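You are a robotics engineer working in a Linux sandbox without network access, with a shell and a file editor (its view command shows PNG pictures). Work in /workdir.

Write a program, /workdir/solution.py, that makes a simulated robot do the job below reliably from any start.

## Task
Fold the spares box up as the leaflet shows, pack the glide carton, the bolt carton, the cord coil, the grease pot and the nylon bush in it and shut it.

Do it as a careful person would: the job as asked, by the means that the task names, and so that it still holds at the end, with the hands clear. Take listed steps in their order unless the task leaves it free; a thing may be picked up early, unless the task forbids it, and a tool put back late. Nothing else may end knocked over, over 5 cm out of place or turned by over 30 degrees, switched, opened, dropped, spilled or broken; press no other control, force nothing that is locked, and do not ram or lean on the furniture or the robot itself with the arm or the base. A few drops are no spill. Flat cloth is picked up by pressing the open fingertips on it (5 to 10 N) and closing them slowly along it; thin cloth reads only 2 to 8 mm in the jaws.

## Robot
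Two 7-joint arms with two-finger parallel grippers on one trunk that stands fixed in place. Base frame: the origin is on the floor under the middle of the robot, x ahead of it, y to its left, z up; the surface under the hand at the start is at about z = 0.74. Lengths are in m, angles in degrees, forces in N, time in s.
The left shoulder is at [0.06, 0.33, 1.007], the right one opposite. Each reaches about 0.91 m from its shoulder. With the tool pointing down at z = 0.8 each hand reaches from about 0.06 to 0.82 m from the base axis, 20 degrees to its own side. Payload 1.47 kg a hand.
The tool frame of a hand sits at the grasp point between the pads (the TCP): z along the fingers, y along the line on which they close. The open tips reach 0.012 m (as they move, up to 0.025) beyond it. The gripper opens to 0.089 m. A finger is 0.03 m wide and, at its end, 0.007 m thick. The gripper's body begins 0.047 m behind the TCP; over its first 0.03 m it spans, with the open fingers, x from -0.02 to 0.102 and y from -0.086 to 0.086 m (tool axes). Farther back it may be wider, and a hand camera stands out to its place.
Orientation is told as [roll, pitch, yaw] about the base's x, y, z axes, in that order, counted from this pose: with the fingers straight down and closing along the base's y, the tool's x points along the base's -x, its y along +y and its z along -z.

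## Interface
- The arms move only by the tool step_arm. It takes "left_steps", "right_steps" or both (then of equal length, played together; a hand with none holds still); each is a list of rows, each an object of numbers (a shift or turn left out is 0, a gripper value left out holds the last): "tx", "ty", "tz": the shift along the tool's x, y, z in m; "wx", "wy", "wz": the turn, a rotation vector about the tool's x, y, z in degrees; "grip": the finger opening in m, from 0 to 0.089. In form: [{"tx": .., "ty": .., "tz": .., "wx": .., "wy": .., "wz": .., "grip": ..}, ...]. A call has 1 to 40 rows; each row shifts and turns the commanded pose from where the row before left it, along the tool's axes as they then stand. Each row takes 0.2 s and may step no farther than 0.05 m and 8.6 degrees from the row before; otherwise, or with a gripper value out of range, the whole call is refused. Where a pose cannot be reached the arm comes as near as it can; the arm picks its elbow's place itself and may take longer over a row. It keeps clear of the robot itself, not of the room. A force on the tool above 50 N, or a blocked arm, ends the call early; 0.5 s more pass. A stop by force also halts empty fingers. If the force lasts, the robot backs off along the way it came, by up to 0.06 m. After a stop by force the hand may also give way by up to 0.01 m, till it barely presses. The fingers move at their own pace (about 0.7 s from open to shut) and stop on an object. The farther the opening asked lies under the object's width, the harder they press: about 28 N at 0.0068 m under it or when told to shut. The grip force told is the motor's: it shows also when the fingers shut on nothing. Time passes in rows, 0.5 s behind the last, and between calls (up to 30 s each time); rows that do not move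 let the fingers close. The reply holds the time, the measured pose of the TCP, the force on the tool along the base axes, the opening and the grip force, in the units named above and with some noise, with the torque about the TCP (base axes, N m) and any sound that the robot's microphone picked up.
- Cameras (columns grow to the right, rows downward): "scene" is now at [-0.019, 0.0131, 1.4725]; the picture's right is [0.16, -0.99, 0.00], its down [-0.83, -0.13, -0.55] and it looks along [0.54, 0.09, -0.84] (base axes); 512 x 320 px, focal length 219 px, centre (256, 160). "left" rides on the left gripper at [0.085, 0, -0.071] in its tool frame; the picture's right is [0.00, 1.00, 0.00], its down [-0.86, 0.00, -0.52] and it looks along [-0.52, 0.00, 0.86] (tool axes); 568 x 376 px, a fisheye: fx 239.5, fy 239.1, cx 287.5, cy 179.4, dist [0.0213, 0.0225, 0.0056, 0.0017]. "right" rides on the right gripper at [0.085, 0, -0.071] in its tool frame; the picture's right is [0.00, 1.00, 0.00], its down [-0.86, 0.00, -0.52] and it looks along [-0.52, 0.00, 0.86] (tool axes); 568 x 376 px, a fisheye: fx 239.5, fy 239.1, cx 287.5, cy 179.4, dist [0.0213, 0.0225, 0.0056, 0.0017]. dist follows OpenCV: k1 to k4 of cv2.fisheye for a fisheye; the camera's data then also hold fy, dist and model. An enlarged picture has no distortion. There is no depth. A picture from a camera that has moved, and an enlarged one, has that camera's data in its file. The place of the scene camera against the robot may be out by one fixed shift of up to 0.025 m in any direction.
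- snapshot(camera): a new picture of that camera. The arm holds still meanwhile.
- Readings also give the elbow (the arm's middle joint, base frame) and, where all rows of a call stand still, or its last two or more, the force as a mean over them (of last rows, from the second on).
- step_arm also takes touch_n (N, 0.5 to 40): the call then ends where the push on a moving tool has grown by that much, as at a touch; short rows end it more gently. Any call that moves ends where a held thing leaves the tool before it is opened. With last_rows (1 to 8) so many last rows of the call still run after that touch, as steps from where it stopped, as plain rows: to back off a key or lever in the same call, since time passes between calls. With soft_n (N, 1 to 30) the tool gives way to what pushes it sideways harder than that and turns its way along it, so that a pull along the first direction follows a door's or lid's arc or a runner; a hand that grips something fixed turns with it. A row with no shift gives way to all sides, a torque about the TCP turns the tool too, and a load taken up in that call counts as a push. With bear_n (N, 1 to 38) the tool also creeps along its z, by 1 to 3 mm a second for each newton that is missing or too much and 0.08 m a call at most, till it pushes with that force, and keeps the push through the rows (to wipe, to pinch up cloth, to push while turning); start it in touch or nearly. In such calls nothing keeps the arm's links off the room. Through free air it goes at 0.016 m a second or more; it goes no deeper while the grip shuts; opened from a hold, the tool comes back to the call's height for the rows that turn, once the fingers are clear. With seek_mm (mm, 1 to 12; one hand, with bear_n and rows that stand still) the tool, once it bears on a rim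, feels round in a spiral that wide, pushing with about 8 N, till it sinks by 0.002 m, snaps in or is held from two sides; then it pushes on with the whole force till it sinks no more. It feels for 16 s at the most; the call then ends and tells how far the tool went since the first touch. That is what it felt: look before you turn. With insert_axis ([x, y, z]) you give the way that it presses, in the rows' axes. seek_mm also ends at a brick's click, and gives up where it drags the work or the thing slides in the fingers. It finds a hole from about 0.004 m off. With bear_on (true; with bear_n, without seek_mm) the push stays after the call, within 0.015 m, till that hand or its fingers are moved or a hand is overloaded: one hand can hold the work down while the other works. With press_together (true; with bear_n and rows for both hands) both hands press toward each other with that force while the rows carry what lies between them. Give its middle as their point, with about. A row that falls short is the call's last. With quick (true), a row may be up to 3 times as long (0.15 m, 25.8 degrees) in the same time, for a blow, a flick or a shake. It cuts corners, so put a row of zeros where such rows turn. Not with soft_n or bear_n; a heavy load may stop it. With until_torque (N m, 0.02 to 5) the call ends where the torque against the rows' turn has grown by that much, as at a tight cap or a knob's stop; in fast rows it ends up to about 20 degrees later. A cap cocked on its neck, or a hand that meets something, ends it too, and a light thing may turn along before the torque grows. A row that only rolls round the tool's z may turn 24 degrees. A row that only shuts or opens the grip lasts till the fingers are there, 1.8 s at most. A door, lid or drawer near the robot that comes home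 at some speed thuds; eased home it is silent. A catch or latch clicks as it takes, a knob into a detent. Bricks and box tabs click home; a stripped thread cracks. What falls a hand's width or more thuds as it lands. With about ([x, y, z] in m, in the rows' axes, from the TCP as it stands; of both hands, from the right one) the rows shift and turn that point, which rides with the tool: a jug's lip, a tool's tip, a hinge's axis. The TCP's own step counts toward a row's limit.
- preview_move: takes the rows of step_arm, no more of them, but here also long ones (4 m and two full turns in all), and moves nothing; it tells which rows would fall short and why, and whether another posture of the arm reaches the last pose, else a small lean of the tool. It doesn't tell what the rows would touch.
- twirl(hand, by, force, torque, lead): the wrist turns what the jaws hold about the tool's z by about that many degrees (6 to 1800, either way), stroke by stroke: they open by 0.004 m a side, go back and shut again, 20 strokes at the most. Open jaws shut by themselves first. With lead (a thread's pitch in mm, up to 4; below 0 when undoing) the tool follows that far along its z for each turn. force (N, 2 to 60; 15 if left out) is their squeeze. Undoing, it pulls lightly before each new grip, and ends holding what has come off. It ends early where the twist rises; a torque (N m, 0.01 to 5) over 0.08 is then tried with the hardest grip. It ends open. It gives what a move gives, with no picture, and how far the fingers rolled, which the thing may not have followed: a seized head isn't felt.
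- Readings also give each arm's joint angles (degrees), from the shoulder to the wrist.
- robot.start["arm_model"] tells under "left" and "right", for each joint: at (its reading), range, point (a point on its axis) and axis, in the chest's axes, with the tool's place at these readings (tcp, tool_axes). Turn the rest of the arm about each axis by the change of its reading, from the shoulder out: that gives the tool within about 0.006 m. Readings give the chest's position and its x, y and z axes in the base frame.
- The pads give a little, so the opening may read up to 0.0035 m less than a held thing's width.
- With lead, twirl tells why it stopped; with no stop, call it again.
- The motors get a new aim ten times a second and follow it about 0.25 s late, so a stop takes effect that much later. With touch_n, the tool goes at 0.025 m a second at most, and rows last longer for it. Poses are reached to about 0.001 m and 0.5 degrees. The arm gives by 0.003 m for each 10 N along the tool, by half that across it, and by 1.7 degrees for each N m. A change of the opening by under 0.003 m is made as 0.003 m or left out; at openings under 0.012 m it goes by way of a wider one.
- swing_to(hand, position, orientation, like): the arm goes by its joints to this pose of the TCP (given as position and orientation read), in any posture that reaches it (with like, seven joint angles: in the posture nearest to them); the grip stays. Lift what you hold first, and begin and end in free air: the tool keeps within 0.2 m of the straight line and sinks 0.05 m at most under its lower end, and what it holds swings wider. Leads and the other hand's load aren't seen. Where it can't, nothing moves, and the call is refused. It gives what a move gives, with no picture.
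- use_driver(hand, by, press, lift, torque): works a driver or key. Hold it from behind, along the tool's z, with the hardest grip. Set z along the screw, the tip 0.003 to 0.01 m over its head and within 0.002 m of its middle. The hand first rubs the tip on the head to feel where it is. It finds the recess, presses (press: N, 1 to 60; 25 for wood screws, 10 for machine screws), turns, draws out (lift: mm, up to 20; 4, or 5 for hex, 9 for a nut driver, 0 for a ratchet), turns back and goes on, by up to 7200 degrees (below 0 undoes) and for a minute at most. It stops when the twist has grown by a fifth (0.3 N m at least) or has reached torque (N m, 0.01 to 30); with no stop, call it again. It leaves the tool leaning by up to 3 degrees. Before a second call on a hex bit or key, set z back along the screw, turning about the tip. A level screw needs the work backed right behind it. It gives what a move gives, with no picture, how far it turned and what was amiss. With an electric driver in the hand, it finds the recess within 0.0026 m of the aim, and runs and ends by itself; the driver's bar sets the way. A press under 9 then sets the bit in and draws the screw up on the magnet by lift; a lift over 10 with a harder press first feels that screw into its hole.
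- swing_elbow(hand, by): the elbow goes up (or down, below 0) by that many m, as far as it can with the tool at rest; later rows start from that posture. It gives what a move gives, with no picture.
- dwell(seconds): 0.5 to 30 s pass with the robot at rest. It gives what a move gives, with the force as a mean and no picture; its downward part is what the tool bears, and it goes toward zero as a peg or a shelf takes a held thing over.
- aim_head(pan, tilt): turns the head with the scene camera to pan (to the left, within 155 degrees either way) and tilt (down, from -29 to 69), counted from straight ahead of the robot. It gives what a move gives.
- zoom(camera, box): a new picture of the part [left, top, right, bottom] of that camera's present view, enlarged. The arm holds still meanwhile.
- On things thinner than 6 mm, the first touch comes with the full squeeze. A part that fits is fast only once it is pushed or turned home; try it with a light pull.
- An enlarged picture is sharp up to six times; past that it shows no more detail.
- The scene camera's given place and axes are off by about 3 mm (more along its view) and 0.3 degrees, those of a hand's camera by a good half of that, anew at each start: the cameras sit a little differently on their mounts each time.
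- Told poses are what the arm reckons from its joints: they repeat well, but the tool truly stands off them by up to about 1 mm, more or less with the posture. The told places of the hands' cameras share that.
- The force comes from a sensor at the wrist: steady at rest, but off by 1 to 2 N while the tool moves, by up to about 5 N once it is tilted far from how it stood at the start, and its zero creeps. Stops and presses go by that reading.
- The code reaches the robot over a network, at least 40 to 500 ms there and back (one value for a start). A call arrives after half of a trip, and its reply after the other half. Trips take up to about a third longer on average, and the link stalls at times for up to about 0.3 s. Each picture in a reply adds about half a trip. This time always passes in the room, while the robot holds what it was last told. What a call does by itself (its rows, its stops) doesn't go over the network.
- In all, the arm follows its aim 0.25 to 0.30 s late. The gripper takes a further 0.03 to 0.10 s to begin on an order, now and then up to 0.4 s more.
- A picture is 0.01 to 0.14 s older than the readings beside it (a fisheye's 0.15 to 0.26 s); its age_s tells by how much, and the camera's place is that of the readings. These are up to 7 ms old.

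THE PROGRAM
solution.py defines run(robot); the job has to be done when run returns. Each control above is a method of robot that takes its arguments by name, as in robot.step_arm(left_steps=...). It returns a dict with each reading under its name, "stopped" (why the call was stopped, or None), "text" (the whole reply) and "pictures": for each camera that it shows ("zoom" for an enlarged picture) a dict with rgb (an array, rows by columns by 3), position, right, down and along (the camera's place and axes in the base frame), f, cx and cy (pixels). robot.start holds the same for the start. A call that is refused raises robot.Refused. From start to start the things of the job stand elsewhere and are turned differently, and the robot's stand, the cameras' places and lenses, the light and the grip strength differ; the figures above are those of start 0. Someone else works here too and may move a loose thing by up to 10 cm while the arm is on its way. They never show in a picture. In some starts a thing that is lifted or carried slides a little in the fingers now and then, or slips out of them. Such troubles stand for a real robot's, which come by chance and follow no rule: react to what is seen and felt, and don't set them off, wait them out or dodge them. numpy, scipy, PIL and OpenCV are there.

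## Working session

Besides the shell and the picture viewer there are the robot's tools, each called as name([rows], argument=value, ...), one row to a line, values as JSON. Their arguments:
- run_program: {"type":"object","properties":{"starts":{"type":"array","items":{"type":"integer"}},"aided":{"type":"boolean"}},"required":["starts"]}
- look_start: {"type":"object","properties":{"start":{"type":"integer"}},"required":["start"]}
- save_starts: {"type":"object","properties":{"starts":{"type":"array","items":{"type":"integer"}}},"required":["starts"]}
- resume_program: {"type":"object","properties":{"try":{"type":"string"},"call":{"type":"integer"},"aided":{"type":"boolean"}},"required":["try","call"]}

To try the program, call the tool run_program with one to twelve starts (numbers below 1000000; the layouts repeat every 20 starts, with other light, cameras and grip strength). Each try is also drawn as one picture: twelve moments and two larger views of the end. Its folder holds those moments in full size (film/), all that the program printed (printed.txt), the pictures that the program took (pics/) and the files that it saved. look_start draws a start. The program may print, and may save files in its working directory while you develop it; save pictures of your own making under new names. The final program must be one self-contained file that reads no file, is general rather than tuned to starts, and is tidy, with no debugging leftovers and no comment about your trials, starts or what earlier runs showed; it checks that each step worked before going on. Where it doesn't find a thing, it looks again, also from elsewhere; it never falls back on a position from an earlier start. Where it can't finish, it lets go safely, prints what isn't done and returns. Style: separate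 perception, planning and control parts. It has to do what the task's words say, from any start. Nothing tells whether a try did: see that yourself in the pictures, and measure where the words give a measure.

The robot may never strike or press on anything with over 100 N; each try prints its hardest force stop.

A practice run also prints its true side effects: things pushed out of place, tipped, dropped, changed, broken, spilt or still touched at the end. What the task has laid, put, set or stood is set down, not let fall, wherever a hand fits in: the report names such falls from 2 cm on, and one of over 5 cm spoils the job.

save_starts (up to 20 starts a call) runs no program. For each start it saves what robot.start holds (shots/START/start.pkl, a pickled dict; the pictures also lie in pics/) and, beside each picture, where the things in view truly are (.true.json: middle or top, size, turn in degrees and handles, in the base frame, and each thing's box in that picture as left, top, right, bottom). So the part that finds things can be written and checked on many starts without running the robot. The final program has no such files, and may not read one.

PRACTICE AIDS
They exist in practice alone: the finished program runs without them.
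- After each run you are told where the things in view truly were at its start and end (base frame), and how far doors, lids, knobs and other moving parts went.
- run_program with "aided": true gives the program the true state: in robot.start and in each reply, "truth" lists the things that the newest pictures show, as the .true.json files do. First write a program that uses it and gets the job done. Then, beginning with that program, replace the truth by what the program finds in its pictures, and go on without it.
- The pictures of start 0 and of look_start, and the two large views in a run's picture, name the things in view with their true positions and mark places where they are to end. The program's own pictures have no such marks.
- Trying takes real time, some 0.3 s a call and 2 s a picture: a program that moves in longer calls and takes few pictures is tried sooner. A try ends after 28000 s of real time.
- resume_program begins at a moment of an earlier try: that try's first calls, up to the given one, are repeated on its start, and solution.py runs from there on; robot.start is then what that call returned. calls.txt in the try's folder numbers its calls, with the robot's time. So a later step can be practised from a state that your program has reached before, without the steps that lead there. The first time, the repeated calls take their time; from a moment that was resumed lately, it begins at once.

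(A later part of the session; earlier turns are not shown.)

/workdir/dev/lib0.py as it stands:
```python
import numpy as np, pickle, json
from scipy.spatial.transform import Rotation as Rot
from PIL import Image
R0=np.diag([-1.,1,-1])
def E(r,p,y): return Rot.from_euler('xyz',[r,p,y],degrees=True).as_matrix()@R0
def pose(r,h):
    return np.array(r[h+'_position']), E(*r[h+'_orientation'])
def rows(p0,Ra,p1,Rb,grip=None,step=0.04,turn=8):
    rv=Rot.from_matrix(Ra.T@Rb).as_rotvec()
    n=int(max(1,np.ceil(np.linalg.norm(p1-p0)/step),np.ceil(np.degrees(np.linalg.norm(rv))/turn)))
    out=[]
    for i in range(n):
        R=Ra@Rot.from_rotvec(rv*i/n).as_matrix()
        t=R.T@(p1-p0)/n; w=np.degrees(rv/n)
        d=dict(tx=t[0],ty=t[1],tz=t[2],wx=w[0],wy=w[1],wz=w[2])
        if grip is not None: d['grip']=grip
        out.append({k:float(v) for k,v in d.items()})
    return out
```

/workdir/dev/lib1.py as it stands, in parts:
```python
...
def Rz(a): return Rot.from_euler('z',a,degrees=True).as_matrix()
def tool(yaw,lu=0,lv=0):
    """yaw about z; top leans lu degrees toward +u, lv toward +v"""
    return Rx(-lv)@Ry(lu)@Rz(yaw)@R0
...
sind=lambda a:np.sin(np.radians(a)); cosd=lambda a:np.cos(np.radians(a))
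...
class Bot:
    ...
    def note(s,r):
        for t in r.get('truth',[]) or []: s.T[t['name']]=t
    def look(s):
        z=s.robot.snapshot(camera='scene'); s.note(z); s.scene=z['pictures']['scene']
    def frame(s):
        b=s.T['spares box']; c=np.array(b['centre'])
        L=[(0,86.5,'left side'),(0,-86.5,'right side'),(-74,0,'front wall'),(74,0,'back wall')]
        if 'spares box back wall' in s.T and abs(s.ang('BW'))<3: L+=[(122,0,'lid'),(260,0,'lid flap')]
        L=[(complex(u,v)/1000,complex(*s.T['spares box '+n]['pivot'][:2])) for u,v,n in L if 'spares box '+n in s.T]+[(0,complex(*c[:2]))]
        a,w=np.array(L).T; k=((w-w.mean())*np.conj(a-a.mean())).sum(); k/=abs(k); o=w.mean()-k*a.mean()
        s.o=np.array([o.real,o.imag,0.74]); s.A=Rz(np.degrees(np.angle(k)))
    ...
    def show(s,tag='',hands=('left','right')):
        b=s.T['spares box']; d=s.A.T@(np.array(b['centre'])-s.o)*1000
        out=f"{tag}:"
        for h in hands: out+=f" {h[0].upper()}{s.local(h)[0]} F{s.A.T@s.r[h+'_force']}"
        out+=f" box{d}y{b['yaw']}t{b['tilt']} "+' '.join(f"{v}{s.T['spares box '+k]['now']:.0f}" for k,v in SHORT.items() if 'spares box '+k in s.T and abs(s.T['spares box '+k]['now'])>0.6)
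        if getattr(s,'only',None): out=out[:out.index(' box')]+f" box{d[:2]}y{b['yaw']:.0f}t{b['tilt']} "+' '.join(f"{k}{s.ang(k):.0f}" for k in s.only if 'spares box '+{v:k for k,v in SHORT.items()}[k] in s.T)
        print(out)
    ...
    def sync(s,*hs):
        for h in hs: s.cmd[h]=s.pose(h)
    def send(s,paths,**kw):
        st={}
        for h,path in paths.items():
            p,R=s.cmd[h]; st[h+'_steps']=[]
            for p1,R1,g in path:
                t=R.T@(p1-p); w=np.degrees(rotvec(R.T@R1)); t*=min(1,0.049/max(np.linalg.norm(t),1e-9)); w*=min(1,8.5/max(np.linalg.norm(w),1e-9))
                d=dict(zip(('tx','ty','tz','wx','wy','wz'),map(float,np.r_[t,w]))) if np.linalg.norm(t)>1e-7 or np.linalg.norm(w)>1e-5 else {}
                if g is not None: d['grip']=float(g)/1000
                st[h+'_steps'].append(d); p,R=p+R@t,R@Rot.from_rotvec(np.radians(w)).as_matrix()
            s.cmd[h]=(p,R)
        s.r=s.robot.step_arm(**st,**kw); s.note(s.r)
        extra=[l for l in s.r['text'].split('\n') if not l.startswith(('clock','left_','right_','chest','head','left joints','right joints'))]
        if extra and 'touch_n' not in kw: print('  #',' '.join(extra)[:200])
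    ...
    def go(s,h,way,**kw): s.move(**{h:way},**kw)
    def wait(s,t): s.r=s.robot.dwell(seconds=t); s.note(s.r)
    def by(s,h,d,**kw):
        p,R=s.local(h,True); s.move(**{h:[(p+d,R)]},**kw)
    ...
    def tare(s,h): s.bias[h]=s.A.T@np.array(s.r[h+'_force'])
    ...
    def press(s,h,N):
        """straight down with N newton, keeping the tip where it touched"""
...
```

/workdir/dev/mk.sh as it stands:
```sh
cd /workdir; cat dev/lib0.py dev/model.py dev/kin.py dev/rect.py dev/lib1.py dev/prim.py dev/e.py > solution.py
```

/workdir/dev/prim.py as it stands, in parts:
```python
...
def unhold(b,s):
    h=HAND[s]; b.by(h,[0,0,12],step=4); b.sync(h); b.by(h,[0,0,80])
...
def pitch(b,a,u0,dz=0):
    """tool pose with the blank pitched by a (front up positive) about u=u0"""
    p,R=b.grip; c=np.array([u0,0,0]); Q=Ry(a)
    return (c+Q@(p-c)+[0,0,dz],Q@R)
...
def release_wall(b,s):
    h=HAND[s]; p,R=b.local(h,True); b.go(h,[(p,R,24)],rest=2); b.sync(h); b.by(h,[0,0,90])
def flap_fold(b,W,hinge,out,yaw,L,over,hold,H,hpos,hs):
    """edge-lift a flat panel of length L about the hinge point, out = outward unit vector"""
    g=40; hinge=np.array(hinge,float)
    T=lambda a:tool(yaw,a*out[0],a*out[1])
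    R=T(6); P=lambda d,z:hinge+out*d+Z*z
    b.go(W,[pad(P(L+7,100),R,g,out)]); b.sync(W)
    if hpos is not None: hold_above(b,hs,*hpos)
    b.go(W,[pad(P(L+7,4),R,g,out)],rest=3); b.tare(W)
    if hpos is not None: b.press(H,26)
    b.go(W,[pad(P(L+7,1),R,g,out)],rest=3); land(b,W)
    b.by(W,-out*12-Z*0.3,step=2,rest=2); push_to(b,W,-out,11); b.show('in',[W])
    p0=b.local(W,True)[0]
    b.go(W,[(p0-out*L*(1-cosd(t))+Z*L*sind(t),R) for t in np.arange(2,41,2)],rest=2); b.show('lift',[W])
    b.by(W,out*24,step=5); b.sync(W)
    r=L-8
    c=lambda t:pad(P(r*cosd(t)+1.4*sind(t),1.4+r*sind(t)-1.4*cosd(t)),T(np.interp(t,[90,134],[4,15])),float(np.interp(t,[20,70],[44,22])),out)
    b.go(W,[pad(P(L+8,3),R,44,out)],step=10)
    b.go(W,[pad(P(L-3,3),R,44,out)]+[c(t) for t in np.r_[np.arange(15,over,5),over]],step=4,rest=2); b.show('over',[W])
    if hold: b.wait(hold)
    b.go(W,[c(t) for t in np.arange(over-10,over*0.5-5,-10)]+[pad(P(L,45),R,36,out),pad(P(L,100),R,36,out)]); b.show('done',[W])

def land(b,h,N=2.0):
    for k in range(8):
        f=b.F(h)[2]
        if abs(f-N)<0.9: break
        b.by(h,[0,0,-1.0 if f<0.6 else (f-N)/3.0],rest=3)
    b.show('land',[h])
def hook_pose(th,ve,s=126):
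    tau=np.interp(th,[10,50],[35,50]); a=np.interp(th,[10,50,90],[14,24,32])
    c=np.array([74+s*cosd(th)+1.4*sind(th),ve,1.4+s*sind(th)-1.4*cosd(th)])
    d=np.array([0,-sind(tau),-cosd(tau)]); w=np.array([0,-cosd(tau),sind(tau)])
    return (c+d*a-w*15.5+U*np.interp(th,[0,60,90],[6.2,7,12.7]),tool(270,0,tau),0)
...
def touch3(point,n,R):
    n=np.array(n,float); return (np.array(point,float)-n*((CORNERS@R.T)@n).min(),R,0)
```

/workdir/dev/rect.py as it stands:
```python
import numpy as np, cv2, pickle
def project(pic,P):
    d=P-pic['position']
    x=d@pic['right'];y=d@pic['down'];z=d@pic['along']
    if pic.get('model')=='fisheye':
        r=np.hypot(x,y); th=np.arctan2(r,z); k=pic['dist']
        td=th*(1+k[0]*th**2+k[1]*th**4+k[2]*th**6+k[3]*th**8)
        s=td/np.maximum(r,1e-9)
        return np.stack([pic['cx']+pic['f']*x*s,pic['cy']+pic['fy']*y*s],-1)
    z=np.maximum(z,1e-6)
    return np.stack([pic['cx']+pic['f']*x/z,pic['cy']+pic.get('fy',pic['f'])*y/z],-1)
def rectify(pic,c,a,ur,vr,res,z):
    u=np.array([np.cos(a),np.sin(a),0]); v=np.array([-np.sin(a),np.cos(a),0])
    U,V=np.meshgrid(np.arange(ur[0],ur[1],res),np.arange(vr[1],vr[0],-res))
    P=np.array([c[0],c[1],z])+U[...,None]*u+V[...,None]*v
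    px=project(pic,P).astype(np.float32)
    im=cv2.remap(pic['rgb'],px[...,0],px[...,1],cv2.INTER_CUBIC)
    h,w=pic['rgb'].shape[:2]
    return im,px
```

resume_program(try="032_start12", call=281, aided=true)

```text
start 12: the program ran to its end; ended at 810 s after 39 calls; force stops 4, the hardest at 54 N; side effects: spares box is still touched; picture: runs/033_start12/film.png
truly, at the start (base frame, m): spares box middle [0.454, 0.195, 0.741], turned -91.0 degrees; glide carton middle [0.504, -0.051, 0.759], turned -92.0 degrees; spares box inside top [0.455, 0.195, 0.743], turned -91.0 degrees; bolt carton middle [0.501, -0.144, 0.759], turned -92.0 degrees; cord coil middle [0.588, -0.099, 0.758], turned -92.0 degrees; grease pot middle [0.419, -0.048, 0.759], turned -92.0 degrees; nylon bush middle [0.416, -0.138, 0.759], turned -92.0 degrees; spares board middle [0.503, -0.096, 0.744], turned -92.0 degrees; spares box front wall middle [0.355, 0.197, 0.741], turned to -0.0 degrees (shut 90.0, open 0.0); spares box wall top middle [0.328, 0.197, 0.741], turned to -0.0 degrees (shut 90.0, open 0.0); spares box right side middle [0.452, 0.085, 0.741], turned to 0.0 degrees (shut 90.0, open 0.0); spares box left side middle [0.455, 0.306, 0.741], turned to 0.0 degrees (shut 90.0, open 0.0); spares box inner wall middle [0.301, 0.197, 0.741], turned to -0.0 degrees (shut 90.0, open 0.0); spares box right front ear middle [0.352, 0.086, 0.741], turned to -0.0 degrees (shut 90.0, open 0.0); spares box back wall middle [0.552, 0.194, 0.741], turned to -0.0 degrees (shut 90.0, open 0.0); spares box left front ear middle [0.355, 0.307, 0.741], turned to -0.0 degrees (shut 90.0, open 0.0)
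truly, at the end (base frame, m): spares box middle [0.272, 0.143, 0.741], turned -32.0 degrees; glide carton middle [0.504, -0.051, 0.759], turned -92.0 degrees; spares box inside top [0.272, 0.144, 0.743], turned -32.0 degrees; bolt carton middle [0.501, -0.144, 0.759], turned -92.0 degrees; cord coil middle [0.588, -0.099, 0.758], turned -92.0 degrees; grease pot middle [0.419, -0.048, 0.759], turned -92.0 degrees; nylon bush middle [0.416, -0.138, 0.759], turned -92.0 degrees; spares box lid flap middle [0.336, 0.247, 0.921], turned to 72.4 degrees (shut 90.0, open 0.0); spares box wall top middle [0.234, 0.083, 0.79], turned to 89.6 degrees (shut 90.0, open 0.0); spares box right side middle [0.345, 0.098, 0.766], turned to 90.1 degrees (shut 90.0, open 0.0); spares box right front ear middle [0.283, 0.053, 0.765], turned to 89.6 degrees (shut 90.0, open 0.0); spares box lid middle [0.336, 0.248, 0.844], turned to 27.9 degrees (shut 90.0, open 0.0); spares box inner wall middle [0.236, 0.086, 0.766], turned to 89.6 degrees (shut 90.0, open 0.0); spares box front wall middle [0.232, 0.08, 0.766], turned to 89.4 degrees (shut 90.0, open 0.0); spares box right back ear middle [0.358, 0.17, 0.765], turned to 95.6 degrees (shut 90.0, open 0.0); spares box right lid wing middle [0.404, 0.187, 0.851], turned to 64.5 degrees (shut 90.0, open 0.0)
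truly, parts that move: spares box front wall turns from 90 (shut) to 0 (open) degrees: -0 at the start, -0 to 90.6 on the way, 89.4 at the end; spares box wall top turns from 90 (shut) to 0 (open) degrees: -0 at the start, -0 to 90.8 on the way, 89.6 at the end; spares box right side turns from 90 (shut) to 0 (open) degrees: 0 at the start, 0 to 91.6 on the way, 90.1 at the end; spares box left side turns from 90 (shut) to 0 (open) degrees: 0 at the start, 0 to 89.2 on the way, 89.2 at the end; spares box inner wall turns from 90 (shut) to 0 (open) degrees: -0 at the start, -0 to 89.7 on the way, 89.6 at the end; spares box right front ear turns from 90 (shut) to 0 (open) degrees: -0 at the start, -0 to 90.1 on the way, 89.6 at the end; spares box back wall turns from 90 (shut) to 0 (open) degrees: -0 at the start, -1 to 58.7 on the way, 55.3 at the end; spares box left front ear turns from 90 (shut) to 0 (open) degrees: -0 at the start, -0 to 89.6 on the way, 89.6 at the end
4  0.9]y-89t0 BW38 LID19 LW78 RW71 FL78
50: L[ 13.9  45.2 133.3] F[ 1.  -0.3  0.4] R[-65.  -35.   53.3] F[-0.1 -0.5 11.6] box[-0.4  0.9]y-89t0 BW38 LID39 LW78 RW71 FL78
30: L[  7.5  45.9 128.2] F[15.9 -1.  32.8] R[-65.1 -34.9  53.3] F[-0.5 -0.8 12.1] box[-0.4  0.9]y-89t0 BW38 LID42 LW77 RW66 FL78
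  # stops so far: 1, the hardest at 51 N stopped in row 5 (left hand): the force on the tool passed its limit at 51 N (the readings are from after the stop); the commanded pose is now the measured one
  # stops so far: 1, the hardest at 51 N
24: L[  7.   46.3 127.8] F[ 1.2 -0.3  0.1] R[-64.5 -34.4  53. ] F[-3.  -2.4 14.4] box[-5.3  5. ]y-85t0 BW38 LID40 LW77 RW64 FL78
  # stops so far: 2, the hardest at 54 N stopped in row 12 (left hand): the force on the tool passed its limit at 54 N (the readings are from after the stop); the commanded pose is now the measured one
  # stops so far: 2, the hardest at 54 N
18: L[  6.2  47.  123.6] F[ 1.6 -0.4  0.5] R[-64.6 -34.1  52.6] F[-3.4 -2.7 16.2] box[-7.3  7. ]y-83t0 BW38 LID41 LW76 RW64 FL76
  # stops so far: 3, the hardest at 54 N stopped in row 13 (left hand): the force on the tool passed its limit at 54 N (the readings are from after the stop); the commanded pose is now the measured one
  # stops so far: 3, the hardest at 54 N
12: L[  5.7  46.9 119.8] F[ 0.6 -0.2  0.1] R[-64.8 -33.8  51.2] F[-0.3 -1.5  8.8] box[-14.3   8.1]y-81t0 BW38 LID39 LW76 RW64 FL72
  # stops so far: 3, the hardest at 54 N
  # stops so far: 3, the hardest at 54 N
  # stops so far: 4, the hardest at 54 N stopped in row 15 (left hand): the force on the tool passed its limit at 54 N (the readings are from after the stop); the commanded pose is now the measured one
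6: L[ -0.   46.5 103.2] F[ 0.3 -1.3 -0.8] box[-132.9  -30.1]y-42t0 BW59 LID24 LW76 RW64 FL72
  # stops so far: 4, the hardest at 54 N
2: L[-22.8  45.1  61.2] F[ 2.  -1.   4.4] box[-137.9  -32. ]y-35t5 BW38 LID51 LW76 RW64 FL72
  # stops so far: 4, the hardest at 54 N
0: L[-22.9  45.4  57.4] F[ 2.  -0.9  4.4] box[-138.9  -32. ]y-34t3 BW36 LID56 LW76 RW64 FL72
  # stops so far: 4, the hardest at 54 N
-2: L[-23.5  45.7  53.7] F[0.3 0.2 3.1] box[-141.9  -29.9]y-31t0 BW38 LID56 LW76 RW64 FL72
  # stops so far: 4, the hardest at 54 N
off: L[-24.7  46.   82.1] F[ 0.4 -0.4 -0.5] box[-141.9  -31.9]y-32t0 BW55 LID33 LW76 RW64 FL72
  # stops so far: 4, the hardest at 54 N
end: L[-25.  145.8 141.8] F[ 0.3 -0.3 -0.6] R[-99.6 -74.5 103.8] F[0.  0.6 0.8] box[-141.9  -31.9]y-32t0 BW55 LID28 LW76 RW64 FL72
```

```bash
cd /workdir; head -8 runs/033_start12/printed.txt; ls runs/033_start12/pics runs/033_start12/film; cat runs/033_start12/calls.txt | tail -42 | tr '\n' ';'
```

```text
free: L[243.9  47.  200. ] F[ 0.7 -0.3 -0.7] R[ -19.7 -118.8  140.3] F[0.4 0.2 0.1] box[-0.4 -0.1]y-89t0 BW38 LID0 LW78 RW71 FL77
held: L[243.9  46.9 200.1] F[ 0.2 -0.6 -0.4] R[-65.  -35.1  53.7] F[-0.8 -0.9 12.4] box[ 0.6 -0.1]y-89t0 BW38 LID0 LW78 RW71 FL77
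up: L[ 88.2  45.  165.5] F[ 1.1 -0.6 -0.3] R[-65.1 -35.   53.3] F[-0.6 -0.7 11.5] box[ 0.6 -0.1]y-89t0 BW38 LID7 LW78 RW71 FL78
70: L[ 46.9  45.5 155.2] F[ 1.3 -0.2  0.3] R[-65.  -35.   53.3] F[ 0.1 -0.4 11.5] box[-0.4  0.9]y-89t0 BW38 LID19 LW78 RW71 FL78
50: L[ 13.9  45.2 133.3] F[ 1.  -0.3  0.4] R[-65.  -35.   53.3] F[-0.1 -0.5 11.6] box[-0.4  0.9]y-89t0 BW38 LID39 LW78 RW71 FL78
30: L[  7.5  45.9 128.2] F[15.9 -1.  32.8] R[-65.1 -34.9  53.3] F[-0.5 -0.8 12.1] box[-0.4  0.9]y-89t0 BW38 LID42 LW77 RW66 FL78
  # stops so far: 1, the hardest at 51 N stopped in row 5 (left hand): the force on the tool passed its limit at 51 N (the readings are from after the stop); the commanded pose is now the measured one
  # stops so far: 1, the hardest at 51 N
runs/033_start12/film:
00_589s.png
01_621s.png
02_691s.png
03_721s.png
04_721s.png
05_736s.png
06_762s.png
07_765s.png
08_769s.png
09_775s.png
10_810s.png
11_810s.png

runs/033_start12/pics:
333_scene.json
333_scene.png
334_scene.json
334_scene.png
339_scene.json
339_scene.png
349_scene.json
349_scene.png
351_scene.json
351_scene.png
353_scene.json
353_scene.png
356_scene.json
356_scene.png
359_scene.json
359_scene.png
362_scene.json
362_scene.png
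372_scene.json
372_scene.png
279 719.1 s step_arm;280 720.4 s step_arm;281 720.7 s snapshot;282 721.1 s snapshot;283 723.1 s step_arm;284 724.5 s step_arm;285 727.2 s step_arm;286 735.7 s step_arm;287 736.0 s snapshot;288 739.7 s step_arm;289 741.1 s step_arm;290 743.5 s step_arm;291 744.9 s step_arm;292 746.3 s step_arm;293 747.7 s step_arm;294 749.2 s step_arm;295 755.8 s step_arm;296 759.0 s step_arm;297 759.3 s snapshot;298 761.8 s step_arm;299 762.1 s snapshot;300 764.7 s step_arm;301 764.9 s snapshot;302 766.8 s step_arm;303 768.8 s step_arm;304 769.1 s snapshot;305 772.4 s step_arm;306 774.4 s step_arm;307 774.7 s snapshot;308 778.0 s step_arm;309 780.0 s step_arm;310 780.3 s snapshot;311 782.5 s step_arm;312 783.9 s step_arm;313 787.6 s step_arm;314 791.5 s step_arm;315 792.9 s step_arm;316 794.3 s step_arm;317 797.4 s step_arm;318 798.8 s step_arm;319 809.5 s dwell;320 809.8 s snapshot;
```

View /workdir/runs/033_start12/film.png

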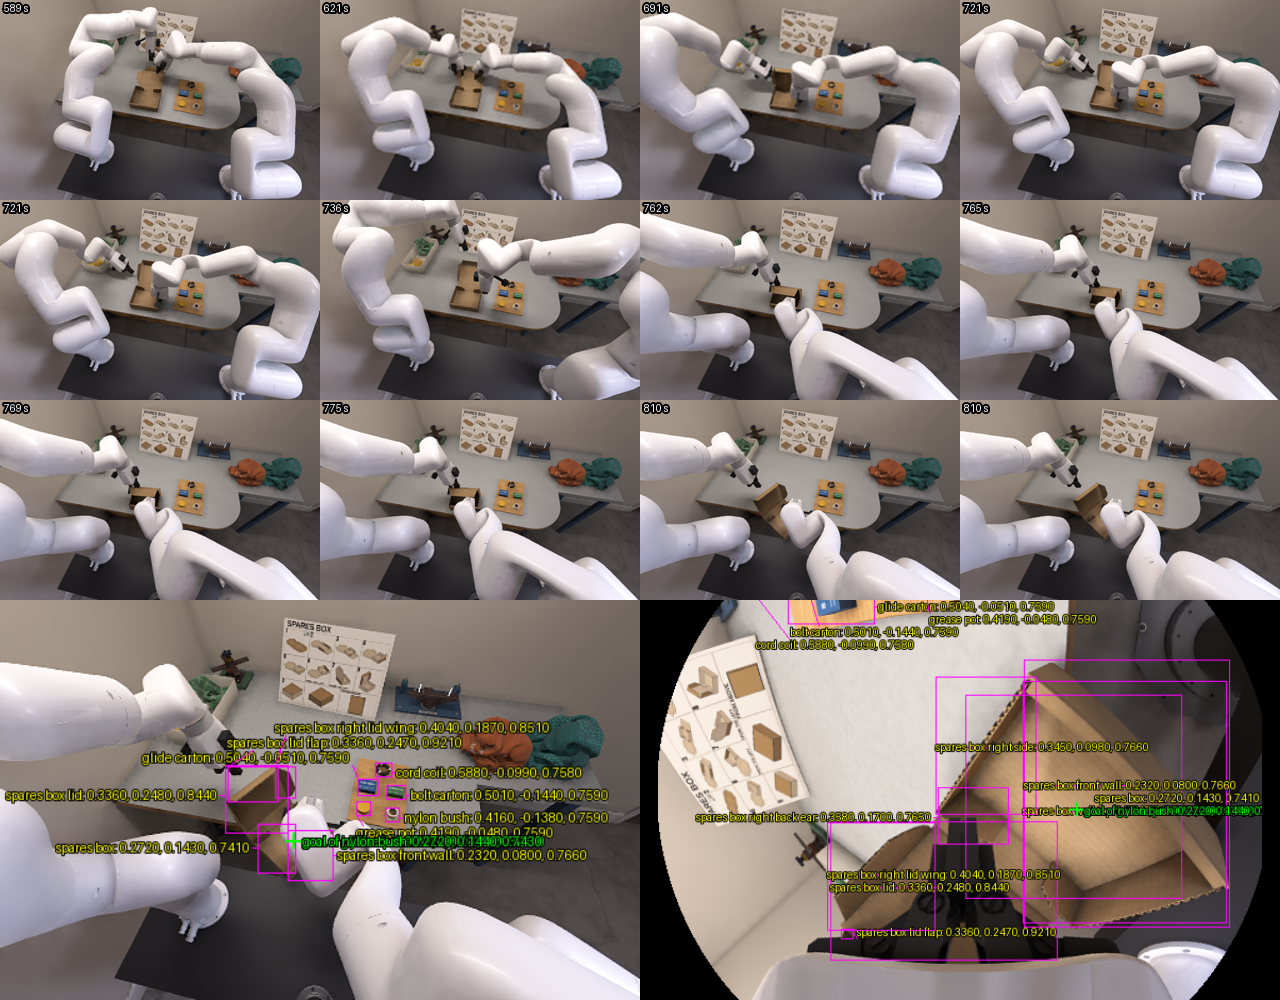

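```bash
cd /workdir
python3 - <<'EOF'
s=open('dev/prim.py').read()
s=s.replace("a=np.interp(th,[10,50,90],[14,24,32])","a=np.interp(th,[10,50,90],[14,22,27])")
s=s.replace("T(np.interp(t,[90,134],[4,15]))","T(np.interp(t,[90,134,150],[4,15,lean]))")
s=s.replace("def flap_fold(b,W,hinge,out,yaw,L,over,hold,H,hpos,hs):","def flap_fold(b,W,hinge,out,yaw,L,over,hold,H,hpos,hs,lean=15):")
s+='''
def back_wall(b):
    h='right'; R=tool(0); u=0; ve=122.5
    b.go(h,[((u,-88,100),R,40)]); b.sync(h); b.go(h,[((u,-87,13),R,40)],step=20); b.go(h,[((u,-86.5,13),R,0)],rest=3)
    b.grip=(np.array([u,-86.5,13]),R)
    p,Rl,g=hook_pose(16,ve)
    b.go('left',[((200,170,130),tool(225),0),(p+[0,30,60],Rl,0)]); b.sync('left'); b.go('left',[(p+[0,30,0],Rl,0)])
    b.go(h,[pitch(b,-9,-74)],turn=1,rest=2); b.tare('left')
    b.go('left',[(p,Rl,0)],step=6,rest=2); b.show('under',['left'])
    b.go(h,[pitch(b,0,-74,-1.5)],turn=1,rest=2); b.show('flat')
    b.go('left',[hook_pose(t,ve) for t in np.arange(16,81,4)],step=10,rest=2); b.show(80)
    for t in (86,90,94,98):
        b.go('left',[hook_pose(t,ve)],step=10,rest=2); b.show(t)
    b.wait(10)
    b.go('left',[hook_pose(t,ve) for t in np.arange(90,29,-6)],step=10,rest=2)
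    b.by('left',[0,50,0]); b.sync('left'); release_wall(b,-1)
def lid_frame(b):
    L=[(74,0,'back wall'),(122,0,'lid'),(260,0,'lid flap')]
    L=[(complex(u,v)/1000,complex(*b.T['spares box '+n]['pivot'][:2])) for u,v,n in L]
    a,w=np.array(L).T; k=((w-w.mean())*np.conj(a-a.mean())).sum(); k/=abs(k); o=w.mean()-k*a.mean()
    b.o=np.array([o.real,o.imag,0.74]); b.A=Rz(np.degrees(np.angle(k))); print('lid frame',b.o*1000,np.degrees(np.angle(k)))
def rear(b):
    R=tool(270); s=100
    def at(t):
        n=np.array([-sind(t),0,cosd(t)]); return touch3(np.array([74+s*cosd(t),0,s*sind(t)])+2.8*n,n,R)
    b.go('left',[((160,170,200),tool(270,0,25),0),(at(55)[0]+[0,0,110],R,0)]); b.sync('left')
    b.go('left',[at(55)]); b.go('left',[at(t) for t in np.arange(52,0,-3)],step=6,rest=2); b.show('reared',['left'])
    b.by('left',[0,0,130])
def lower(b):
    R=tool(180)
    def at(t):
        n=np.array([sind(t),0,cosd(t)]); return (np.array([74-144*cosd(t),0,144*sind(t)])+50.8*n,R,0)
    b.go('left',[((100,150,200),R,0),(at(55)[0]+[0,0,40],R,0)]); b.sync('left')
    b.go('left',[at(t) for t in np.r_[np.arange(52,1,-2.5),1]],step=8,rest=2); b.show('lowered',['left'])
    b.by('left',[0,0,100])
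'''
open('dev/prim.py','w').write(s)
EOF
cat > dev/e.py <<'EOF'
def run(robot):
    b=Bot(robot); b.look(); b.frame(); b.only='BW LID LW RW FL'.split()
    b.go('right',[((50,-100,130),tool(-90)),((0,-92,130),tool(0))])
    back_wall(b)
    b.go('right',[((40,-200,150),tool(-90)),((100,-200,150),tool(-180))]); b.look(); b.show('bw')
    rear(b)
    b.go('left',[((220,-20,200),tool(270))]); b.note(robot.snapshot(camera='left')); lid_frame(b); b.show('rear')
    flap_fold(b,'left',(260,22,0),U,270,40,162,10,'right',(185,-35),-1)
    unhold(b,-1); b.go('right',[((190,-100,140),tool(-225)),((190,-60,130),tool(-270))])
    b.go('left',[((220,-20,200),tool(270))]); b.note(robot.snapshot(camera='left')); lid_frame(b)
    b.go('left',[((205,130,150),tool(180))])
    flap_fold(b,'left',(200,82,0),V,180,40.5,150,10,'right',(195,-30,0,15,270),-1,20)
    unhold(b,-1); b.go('right',[((190,-130,130),tool(-180))])
    b.go('left',[((220,60,200),tool(270))]); b.note(robot.snapshot(camera='left')); lid_frame(b)
    flap_fold(b,'right',(200,-82,0),-V,-180,40.5,150,10,'left',(195,30,0,15,270),1,20)
    unhold(b,1); b.go('right',[((100,-200,150),tool(-180))])
    b.go('left',[((220,60,200),tool(270))]); b.note(robot.snapshot(camera='left')); lid_frame(b); b.show('folded')
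    lower(b); b.go('left',[((0,200,200),tool(180))]); b.look(); b.show('end')
EOF
sh dev/mk.sh
```

```text
(no output)
```

resume_program(try="030_start12", call=151, aided=true)

```text
start 12: the program ran to its end; ended at 697 s after 121 calls; force stops 1, the hardest at 73 N; side effects: none; picture: runs/034_start12/film.png
truly, at the start (base frame, m): spares box middle [0.454, 0.195, 0.741], turned -91.0 degrees; glide carton middle [0.504, -0.051, 0.759], turned -92.0 degrees; spares box inside top [0.455, 0.195, 0.743], turned -91.0 degrees; bolt carton middle [0.501, -0.144, 0.759], turned -92.0 degrees; cord coil middle [0.588, -0.099, 0.758], turned -92.0 degrees; grease pot middle [0.419, -0.048, 0.759], turned -92.0 degrees; nylon bush middle [0.416, -0.138, 0.759], turned -92.0 degrees; spares board middle [0.503, -0.096, 0.744], turned -92.0 degrees; spares box front wall middle [0.355, 0.197, 0.741], turned to -0.0 degrees (shut 90.0, open 0.0); spares box wall top middle [0.328, 0.197, 0.741], turned to -0.0 degrees (shut 90.0, open 0.0); spares box right side middle [0.452, 0.085, 0.741], turned to 0.0 degrees (shut 90.0, open 0.0); spares box left side middle [0.455, 0.306, 0.741], turned to 0.0 degrees (shut 90.0, open 0.0); spares box inner wall middle [0.301, 0.197, 0.741], turned to -0.0 degrees (shut 90.0, open 0.0); spares box right front ear middle [0.352, 0.086, 0.741], turned to -0.0 degrees (shut 90.0, open 0.0); spares box back wall middle [0.552, 0.194, 0.741], turned to -0.0 degrees (shut 90.0, open 0.0); spares box left front ear middle [0.355, 0.307, 0.741], turned to -0.0 degrees (shut 90.0, open 0.0)
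truly, at the end (base frame, m): spares box middle [0.419, 0.181, 0.741], turned -90.0 degrees; glide carton middle [0.504, -0.051, 0.759], turned -92.0 degrees; spares box inside top [0.421, 0.181, 0.743], turned -90.0 degrees; bolt carton middle [0.501, -0.144, 0.759], turned -92.0 degrees; cord coil middle [0.588, -0.099, 0.758], turned -92.0 degrees; grease pot middle [0.419, -0.048, 0.759], turned -92.0 degrees; nylon bush middle [0.416, -0.138, 0.759], turned -92.0 degrees; spares box right lid wing middle [0.572, 0.098, 0.834], turned to 87.4 degrees (shut 90.0, open 0.0); spares board middle [0.503, -0.096, 0.744], turned -92.0 degrees; spares box right back ear middle [0.487, 0.122, 0.765], turned to 94.8 degrees (shut 90.0, open 0.0); spares box right side middle [0.419, 0.095, 0.766], turned to 91.2 degrees (shut 90.0, open 0.0); spares box lid flap middle [0.62, 0.181, 0.876], turned to 96.2 degrees (shut 90.0, open 0.0); spares box left side middle [0.419, 0.268, 0.766], turned to 89.2 degrees (shut 90.0, open 0.0); spares box lid middle [0.582, 0.181, 0.818], turned to 0.2 degrees (shut 90.0, open 0.0); spares box left lid wing middle [0.572, 0.264, 0.834], turned to 88.1 degrees (shut 90.0, open 0.0); spares box left back ear middle [0.487, 0.241, 0.766], turned to 95.1 degrees (shut 90.0, open 0.0)
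truly, parts that move: spares box front wall turns from 90 (shut) to 0 (open) degrees: -0 at the start, -0 to 89.4 on the way, 89.4 at the end; spares box wall top turns from 90 (shut) to 0 (open) degrees: -0 at the start, -0 to 89.9 on the way, 89.7 at the end; spares box right side turns from 90 (shut) to 0 (open) degrees: 0 at the start, 0 to 91.6 on the way, 91.2 at the end; spares box left side turns from 90 (shut) to 0 (open) degrees: 0 at the start, 0 to 89.2 on the way, 89.2 at the end; spares box inner wall turns from 90 (shut) to 0 (open) degrees: -0 at the start, -0 to 89.4 on the way, 89.4 at the end; spares box right front ear turns from 90 (shut) to 0 (open) degrees: -0 at the start, -0 to 89.6 on the way, 89.6 at the end; spares box back wall turns from 90 (shut) to 0 (open) degrees: -0 at the start, -1.1 to 90.7 on the way, 38 at the end; spares box left front ear turns from 90 (shut) to 0 (open) degrees: -0 at the start, -0 to -0 on the way, -0 at the end
r: L[200.8  45.   24.2] F[0.  1.1 2.5] box[17.  0.]y-90t38 BW38 LID0 LW148 RW0 FL96
  # stops so far: 1, the hardest at 73 N
done: L[199.9 104.8 101.9] F[ 0.2 -0.4 -0.6] box[17.  0.]y-90t38 BW38 LID0 LW88 RW0 FL96
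  # stops so far: 1, the hardest at 73 N
  # stops so far: 1, the hardest at 73 N
  ! right [ -2.9  -1.7 -10.7] 1.0
  # stops so far: 1, the hardest at 73 N
  # stops so far: 1, the hardest at 73 N
lid frame [419. 181. 740.] 1.183479809644508e-30
  # stops so far: 1, the hardest at 73 N
  # stops so far: 1, the hardest at 73 N
  # stops so far: 1, the hardest at 73 N
  # stops so far: 1, the hardest at 73 N
  # stops so far: 1, the hardest at 73 N
  # stops so far: 1, the hardest at 73 N
  # stops so far: 1, the hardest at 73 N
  # stops so far: 1, the hardest at 73 N
  # stops so far: 1, the hardest at 73 N
  # stops so far: 1, the hardest at 73 N
  # stops so far: 1, the hardest at 73 N
  # stops so far: 1, the hardest at 73 N
land: R[ 199.8 -109.4    2.9] F[-0.9 -0.4  2.9] box[16.  0.]y-90t38 BW38 LID0 LW88 RW0 FL96
  # stops so far: 1, the hardest at 73 N
  # stops so far: 1, the hardest at 73 N
  # stops so far: 1, the hardest at 73 N
in: R[ 200.4 -100.2    2.1] F[ -3.6 -10.3   5.4] box[16.  0.]y-90t38 BW38 LID0 LW88 RW0 FL96
  # stops so far: 1, the hardest at 73 N
lift: R[200.7 -91.6  26.2] F[ -1.8 -10.8   3.1] box[17.  0.]y-90t38 BW38 LID0 LW88 RW38 FL96
  # stops so far: 1, the hardest at 73 N
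  # stops so far: 1, the hardest at 73 N
  # stops so far: 1, the hardest at 73 N
over: R[201.  -44.8  24.4] F[ 0.3 -2.   3.1] box[17.  0.]y-90t38 BW38 LID0 LW88 RW146 FL96
  # stops so far: 1, the hardest at 73 N
done: R[ 200.2 -104.5  101. ] F[0.6 0.1 0.5] box[17.  0.]y-90t38 BW38 LID0 LW88 RW87 FL96
  # stops so far: 1, the hardest at 73 N
  # stops so far: 1, the hardest at 73 N
  ! left [-1.3  0.6 -4.1] 0.5
  # stops so far: 1, the hardest at 73 N
  # stops so far: 1, the hardest at 73 N
lid frame [420. 181. 740.] 1.183479809644508e-30
folded: L[219.2  60.4 200.5] F[ 0.8  0.3 -0.4] R[  99.3 -199.1  148.8] F[ 0.3  0.3 -0.1] box[16.  0.]y-90t38 BW38 LID0 LW88 RW87 FL96
  # stops so far: 1, the hardest at 73 N
  # stops so far: 1, the hardest at 73 N
lowered: L[-69.1  -0.3  53.8] F[ 0.2 -0.6 -0.4] box[-1.  0.]y-90t0 BW38 LID0 LW88 RW87 FL96
  # stops so far: 1, the hardest at 73 N
  # stops so far: 1, the hardest at 73 N
end: L[ -0.3 199.1 199.5] F[ 0.1 -0.6 -0.3] R[  99.3 -199.3  148.8] F[0.5 0.4 0.4] box[-1.  0.]y-90t0 BW38 LID0 LW88 RW87 FL96
```

```bash
cd /workdir; sed -i "s/not l.startswith(('clock',/not l.startswith(('stops so far','clock',/" dev/lib1.py; grep -v "^  # stops so far: 1, the hardest at 73 N$" runs/034_start12/printed.txt | head -32 | cut -c1-230; tail -1 runs/034_start12/calls.txt
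```

```text
under: L[202.1 126.   13. ] F[ 0.1 -0.3 -0.3] box[-0.9 -0.4]y-90t9 BW-1 LID-0 LW0
flat: L[201.9 125.8  12.9] F[ 0.1 -0.1 -1. ] R[ -0.3 -86.1  12.4] F[-0.2  0.3  2.2] box[1.1 0.6]y-90t2 BW7 LID4 LW2
80: L[108.2 114.   96.6] F[1.6 2.3 0.3] R[ -0.6 -86.7  12.4] F[-2.4 -1.6  4.1] box[ 0.1 -0.4]y-90t2 BW69 LID4 LW6
86: L[ 95.7 114.1  98. ] F[1.6 2.6 0.2] R[ -0.3 -86.8  12.5] F[-2.2 -2.   4. ] box[ 0.1 -0.4]y-90t2 BW76 LID4 LW6
90: L[ 87.7 113.7  98.4] F[1.6 2.6 0.5] R[ -0.2 -87.   12.5] F[-2.4 -2.3  4.5] box[ 0.1 -0.4]y-90t2 BW81 LID4 LW6
94: L[ 79.1 113.7  98.1] F[1.4 3.2 0.3] R[ -0.1 -87.2  12.5] F[-2.  -2.4  4.3] box[ 0.1 -0.4]y-90t2 BW81 LID4 LW6 RW0
98: L[ 71.  113.7  96.9] F[2.  3.3 1.1] R[ -0.1 -87.3  12.5] F[-2.3 -2.6  4.2] box[ 0.1 -1.4]y-90t1 BW91 LID4 LW6 RW0
bw: L[190.5 170.8  39.5] F[ 0.3 -0.6 -0.2] R[  99.7 -199.4  149.5] F[0.1 0.3 0.5] box[ 1.1 -0.4]y-90t0 BW43 LID0 LW1 RW0 FL-0
reared: L[174.5  -2.3   5. ] F[ 0.1 -0.2 -0.4] box[18.1 -0.5]y-90t38 BW38 LID-0 LW1 RW0 FL-0
lid frame [421. 184. 740.] -0.23965276380943856
rear: L[218.5 -18.9 199.9] F[ 0.4 -0.3 -0.3] R[  99.3 -198.2  149.7] F[0.4 0.7 0.1] box[16.   0.1]y-90t38 BW38 LID-0 LW1 RW0 FL-0
land: L[287.5  22.2   4.5] F[-0.3 -0.8  1.9] box[17.   0.1]y-90t38 BW38 LID0 LW1 RW0 FL0
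in: L[279.4  22.7   5.3] F[11.  -0.7  0.2] box[17.   0.1]y-90t38 BW38 LID0 LW1 RW0 FL2
lift: L[267.9  23.1  31.6] F[ 7.2 -0.6  1.3] box[16.   0.1]y-90t38 BW38 LID0 LW1 RW0 FL44
over: L[221.7  21.6  17.5] F[0.2 0.7 3. ] box[16.   0.1]y-90t38 BW38 LID0 LW1 RW0 FL160
done: L[283.3  22.4 101.7] F[ 0.  -0.2 -0.6] box[16.   0.1]y-90t38 BW38 LID0 LW1 RW0 FL96
  ! right [-3.1 -2.5 -9.8] 1.1
  # left hand out of reach, approached as far as the arm can: row 3 (row 3: the arm would meet the other arm; short by 0.009 m and 0.0 degrees)
  ! left [ 30.2  26.7 -33.2] 2.9
lid frame [420. 182. 740.] 0.0
  # stops so far: 1, the hardest at 73 N stopped in row 5 (left hand): the force on the tool passed its limit at 73 N (the readings are from after the stop) (hand on the other arm); the commanded pose is 
  # right hand out of reach, approached as far as the arm can: row 1 (row 1: the arm is stretched; short by 0.011 m and 8.0 degrees) stops so far: 1, the hardest at 73 N
  ! left [ 0.8 -4.2 -4.3] 4.3
  ! right [-5.4 39.   1. ] 6.6
land: L[199.7 109.5   3.9] F[ 1.3 -0.6  1.6] box[16.  0.]y-90t38 BW38 LID0 LW1 RW0 FL96
in: L[200.1  99.8   3.3] F[-1.3  9.6  3.8] box[17.  0.]y-90t38 BW38 LID0 LW1 RW0 FL96
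lift: L[200.1  90.4  28.3] F[-0.9  9.2  2.2] box[17.  0.]y-90t38 BW38 LID0 LW40 RW0 FL96
over: L[200.8  45.   24.2] F[0.  1.1 2.5] box[17.  0.]y-90t38 BW38 LID0 LW148 RW0 FL96
done: L[199.9 104.8 101.9] F[ 0.2 -0.4 -0.6] box[17.  0.]y-90t38 BW38 LID0 LW88 RW0 FL96
  ! right [ -2.9  -1.7 -10.7] 1.0
lid frame [419. 181. 740.] 1.183479809644508e-30
land: R[ 199.8 -109.4    2.9] F[-0.9 -0.4  2.9] box[16.  0.]y-90t38 BW38 LID0 LW88 RW0 FL96
272 696.7 s snapshot
```

```bash
cd /workdir
cat > dev/e.py <<'EOF'
def run(robot):
    b=Bot(robot); b.look(); b.frame(); b.only='BW LID LW RW FL'.split()
    RL=tool(270,0,15)
    b.go('left',[((200,170,200),tool(270,0,30),0),((245,45,200),RL,0)]); b.sync('left')
    b.go('right',[((-20,-150,140),tool(-y),0) for y in (180,270)]); b.sync('right')
    b.look(); b.frame(); b.show('free')
    RR=tool(-270,-33,-8)
    b.go('right',[((-67,-35,100),RR,0)]); b.sync('right'); b.go('right',[((-66,-35,62),RR,0)],rest=2)
    b.press('right',14); b.show('held')
    def edge(th): return ((74+186*cosd(th)+14.1,45,1.4+186*sind(th)-22),RL,0)
    def face(e,r=None,bw=90):
        r=r or np.interp(e,[40,90],[100,115]); n=np.array([sind(e),0,cosd(e)])
        return touch3(np.array([74+48*cosd(bw)-r*cosd(e),45,49.4+r*sind(e)])+1.4*n,n,RL)
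    b.go('left',[((245,45,95),RL,0)]+[edge(t) for t in np.arange(36,91,3)],step=15,rest=2); b.show('up')
    b.go('left',[face(e) for e in np.arange(90,59,-5)],step=10,rest=2)
    for e in (54,50,46,42,38,34,30,26,22,18,14,10):
        b.go('left',[face(e)],step=4,rest=2); b.note(robot.snapshot(camera='right')); b.show(e)
        if np.linalg.norm(b.r['left_force'])>25: return
    b.by('right',[-14,0,16],step=4); b.sync('right'); b.by('right',[-20,-40,40])
    for e in (6,2,0,-2,-4):
        b.go('left',[face(e)],step=4,rest=2); b.look(); b.show(e,['left'])
        if np.linalg.norm(b.r['left_force'])>25: break
    b.by('left',[0,0,30],step=3); b.show('off',['left']); b.by('left',[0,100,60]); b.wait(10); b.look(); b.show('end')
EOF
sh dev/mk.sh
```

```text
(no output)
```

resume_program(try="034_start12", call=272, aided=true)

```text
start 12: the program ran to its end; ended at 742 s after 25 calls; force stops 1, the hardest at 73 N; side effects: spares box roll is still touched; spares box lid is still touched; picture: runs/035_start12/film.png
truly, at the start (base frame, m): spares box middle [0.454, 0.195, 0.741], turned -91.0 degrees; glide carton middle [0.504, -0.051, 0.759], turned -92.0 degrees; spares box inside top [0.455, 0.195, 0.743], turned -91.0 degrees; bolt carton middle [0.501, -0.144, 0.759], turned -92.0 degrees; cord coil middle [0.588, -0.099, 0.758], turned -92.0 degrees; grease pot middle [0.419, -0.048, 0.759], turned -92.0 degrees; nylon bush middle [0.416, -0.138, 0.759], turned -92.0 degrees; spares board middle [0.503, -0.096, 0.744], turned -92.0 degrees; spares box front wall middle [0.355, 0.197, 0.741], turned to -0.0 degrees (shut 90.0, open 0.0); spares box wall top middle [0.328, 0.197, 0.741], turned to -0.0 degrees (shut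 90.0, open 0.0); spares box right side middle [0.452, 0.085, 0.741], turned to 0.0 degrees (shut 90.0, open 0.0); spares box left side middle [0.455, 0.306, 0.741], turned to 0.0 degrees (shut 90.0, open 0.0); spares box inner wall middle [0.301, 0.197, 0.741], turned to -0.0 degrees (shut 90.0, open 0.0); spares box right front ear middle [0.352, 0.086, 0.741], turned to -0.0 degrees (shut 90.0, open 0.0); spares box back wall middle [0.552, 0.194, 0.741], turned to -0.0 degrees (shut 90.0, open 0.0); spares box left front ear middle [0.355, 0.307, 0.741], turned to -0.0 degrees (shut 90.0, open 0.0)
truly, at the end (base frame, m): spares box middle [0.418, 0.182, 0.741], turned -89.0 degrees; glide carton middle [0.504, -0.051, 0.759], turned -92.0 degrees; spares box inside top [0.42, 0.182, 0.743], turned -89.0 degrees; bolt carton middle [0.501, -0.144, 0.759], turned -92.0 degrees; cord coil middle [0.588, -0.099, 0.758], turned -92.0 degrees; grease pot middle [0.419, -0.048, 0.759], turned -92.0 degrees; nylon bush middle [0.416, -0.138, 0.759], turned -92.0 degrees; spares box wall top middle [0.348, 0.182, 0.789], turned to 89.8 degrees (shut 90.0, open 0.0); spares box front wall middle [0.344, 0.181, 0.766], turned to 89.7 degrees (shut 90.0, open 0.0); spares box inner wall middle [0.351, 0.182, 0.766], turned to 89.4 degrees (shut 90.0, open 0.0); spares box lid flap middle [0.385, 0.182, 0.876], turned to 96.6 degrees (shut 90.0, open 0.0); spares box left lid wing middle [0.428, 0.265, 0.83], turned to 88.0 degrees (shut 90.0, open 0.0); spares box lid middle [0.444, 0.182, 0.84], turned to 41.4 degrees (shut 90.0, open 0.0); spares box right lid wing middle [0.43, 0.097, 0.83], turned to 78.6 degrees (shut 90.0, open 0.0); spares box right side middle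 [0.419, 0.095, 0.766], turned to 89.1 degrees (shut 90.0, open 0.0); spares box left side middle [0.418, 0.269, 0.766], turned to 89.2 degrees (shut 90.0, open 0.0)
truly, parts that move: spares box front wall turns from 90 (shut) to 0 (open) degrees: -0 at the start, -0 to 90.5 on the way, 89.7 at the end; spares box wall top turns from 90 (shut) to 0 (open) degrees: -0 at the start, -0 to 89.9 on the way, 89.8 at the end; spares box right side turns from 90 (shut) to 0 (open) degrees: 0 at the start, 0 to 91.6 on the way, 89.1 at the end; spares box left side turns from 90 (shut) to 0 (open) degrees: 0 at the start, 0 to 89.3 on the way, 89.2 at the end; spares box inner wall turns from 90 (shut) to 0 (open) degrees: -0 at the start, -0 to 89.4 on the way, 89.4 at the end; spares box right front ear turns from 90 (shut) to 0 (open) degrees: -0 at the start, -0 to 90 on the way, 90 at the end; spares box back wall turns from 90 (shut) to 0 (open) degrees: -0 at the start, -1.1 to 90.7 on the way, 40.5 at the end; spares box left front ear turns from 90 (shut) to 0 (open) degrees: -0 at the start, -0 to -0 on the way, -0 at the end
free: L[244.5  45.8 199.6] F[ 0.3 -0.6 -0.5] R[ -19.7 -149.8  139.7] F[0.5 0.1 0.3] box[ 0.  -0.3]y-90t0 BW40 LID0 LW88 RW87 FL96
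held: L[244.6  46.  200. ] F[ 0.  -0.4 -0.3] R[-65.2 -34.6  53.5] F[-1.8 -1.9 14.2] box[ 0.  -0.3]y-90t0 BW40 LID0 LW88 RW87 FL96
up: L[ 87.9  45.3 165.3] F[ 0.9 -0.3 -0.2] R[-65.5 -34.5  53.5] F[-0.8 -1.1 14. ] box[ 0.  -0.3]y-90t0 BW40 LID6 LW88 RW87 FL97
54: L[ 20.2  45.1 138.7] F[ 0.6 -1.2  0.9] R[-65.5 -34.4  53.5] F[-0.6 -0.7 13.9] box[-0.   0.7]y-90t0 BW40 LID34 LW88 RW87 FL97
50: L[ 15.   45.1 134.1] F[1.  0.3 1. ] R[-65.6 -34.3  53.5] F[-0.6 -0.9 14.2] box[-0.   0.7]y-90t0 BW40 LID38 LW88 RW87 FL97
46: L[ 10.5  44.9 129.7] F[1.9 0.  2. ] R[-65.6 -34.3  53.5] F[-0.9 -0.9 14. ] box[-0.   0.7]y-90t0 BW40 LID41 LW88 RW87 FL97
42: L[  8.9  45.  128.4] F[ 6.1 -1.   9.8] R[-65.6 -34.3  53.5] F[-0.7 -0.8 13.9] box[-0.   0.7]y-90t0 BW40 LID41 LW88 RW85 FL97
38: L[  7.3  45.2 127.5] F[ 9.5  0.  16.6] R[-65.8 -34.2  53.6] F[-1.  -0.9 14. ] box[-0.   0.7]y-90t0 BW40 LID41 LW88 RW80 FL97
34: L[  6.9  45.5 127.3] F[13.1 -0.5 24.3] R[-66.4 -34.3  53.4] F[-1.3 -1.  14.1] box[-1.   0.7]y-90t0 BW40 LID41 LW88 RW79 FL97
```

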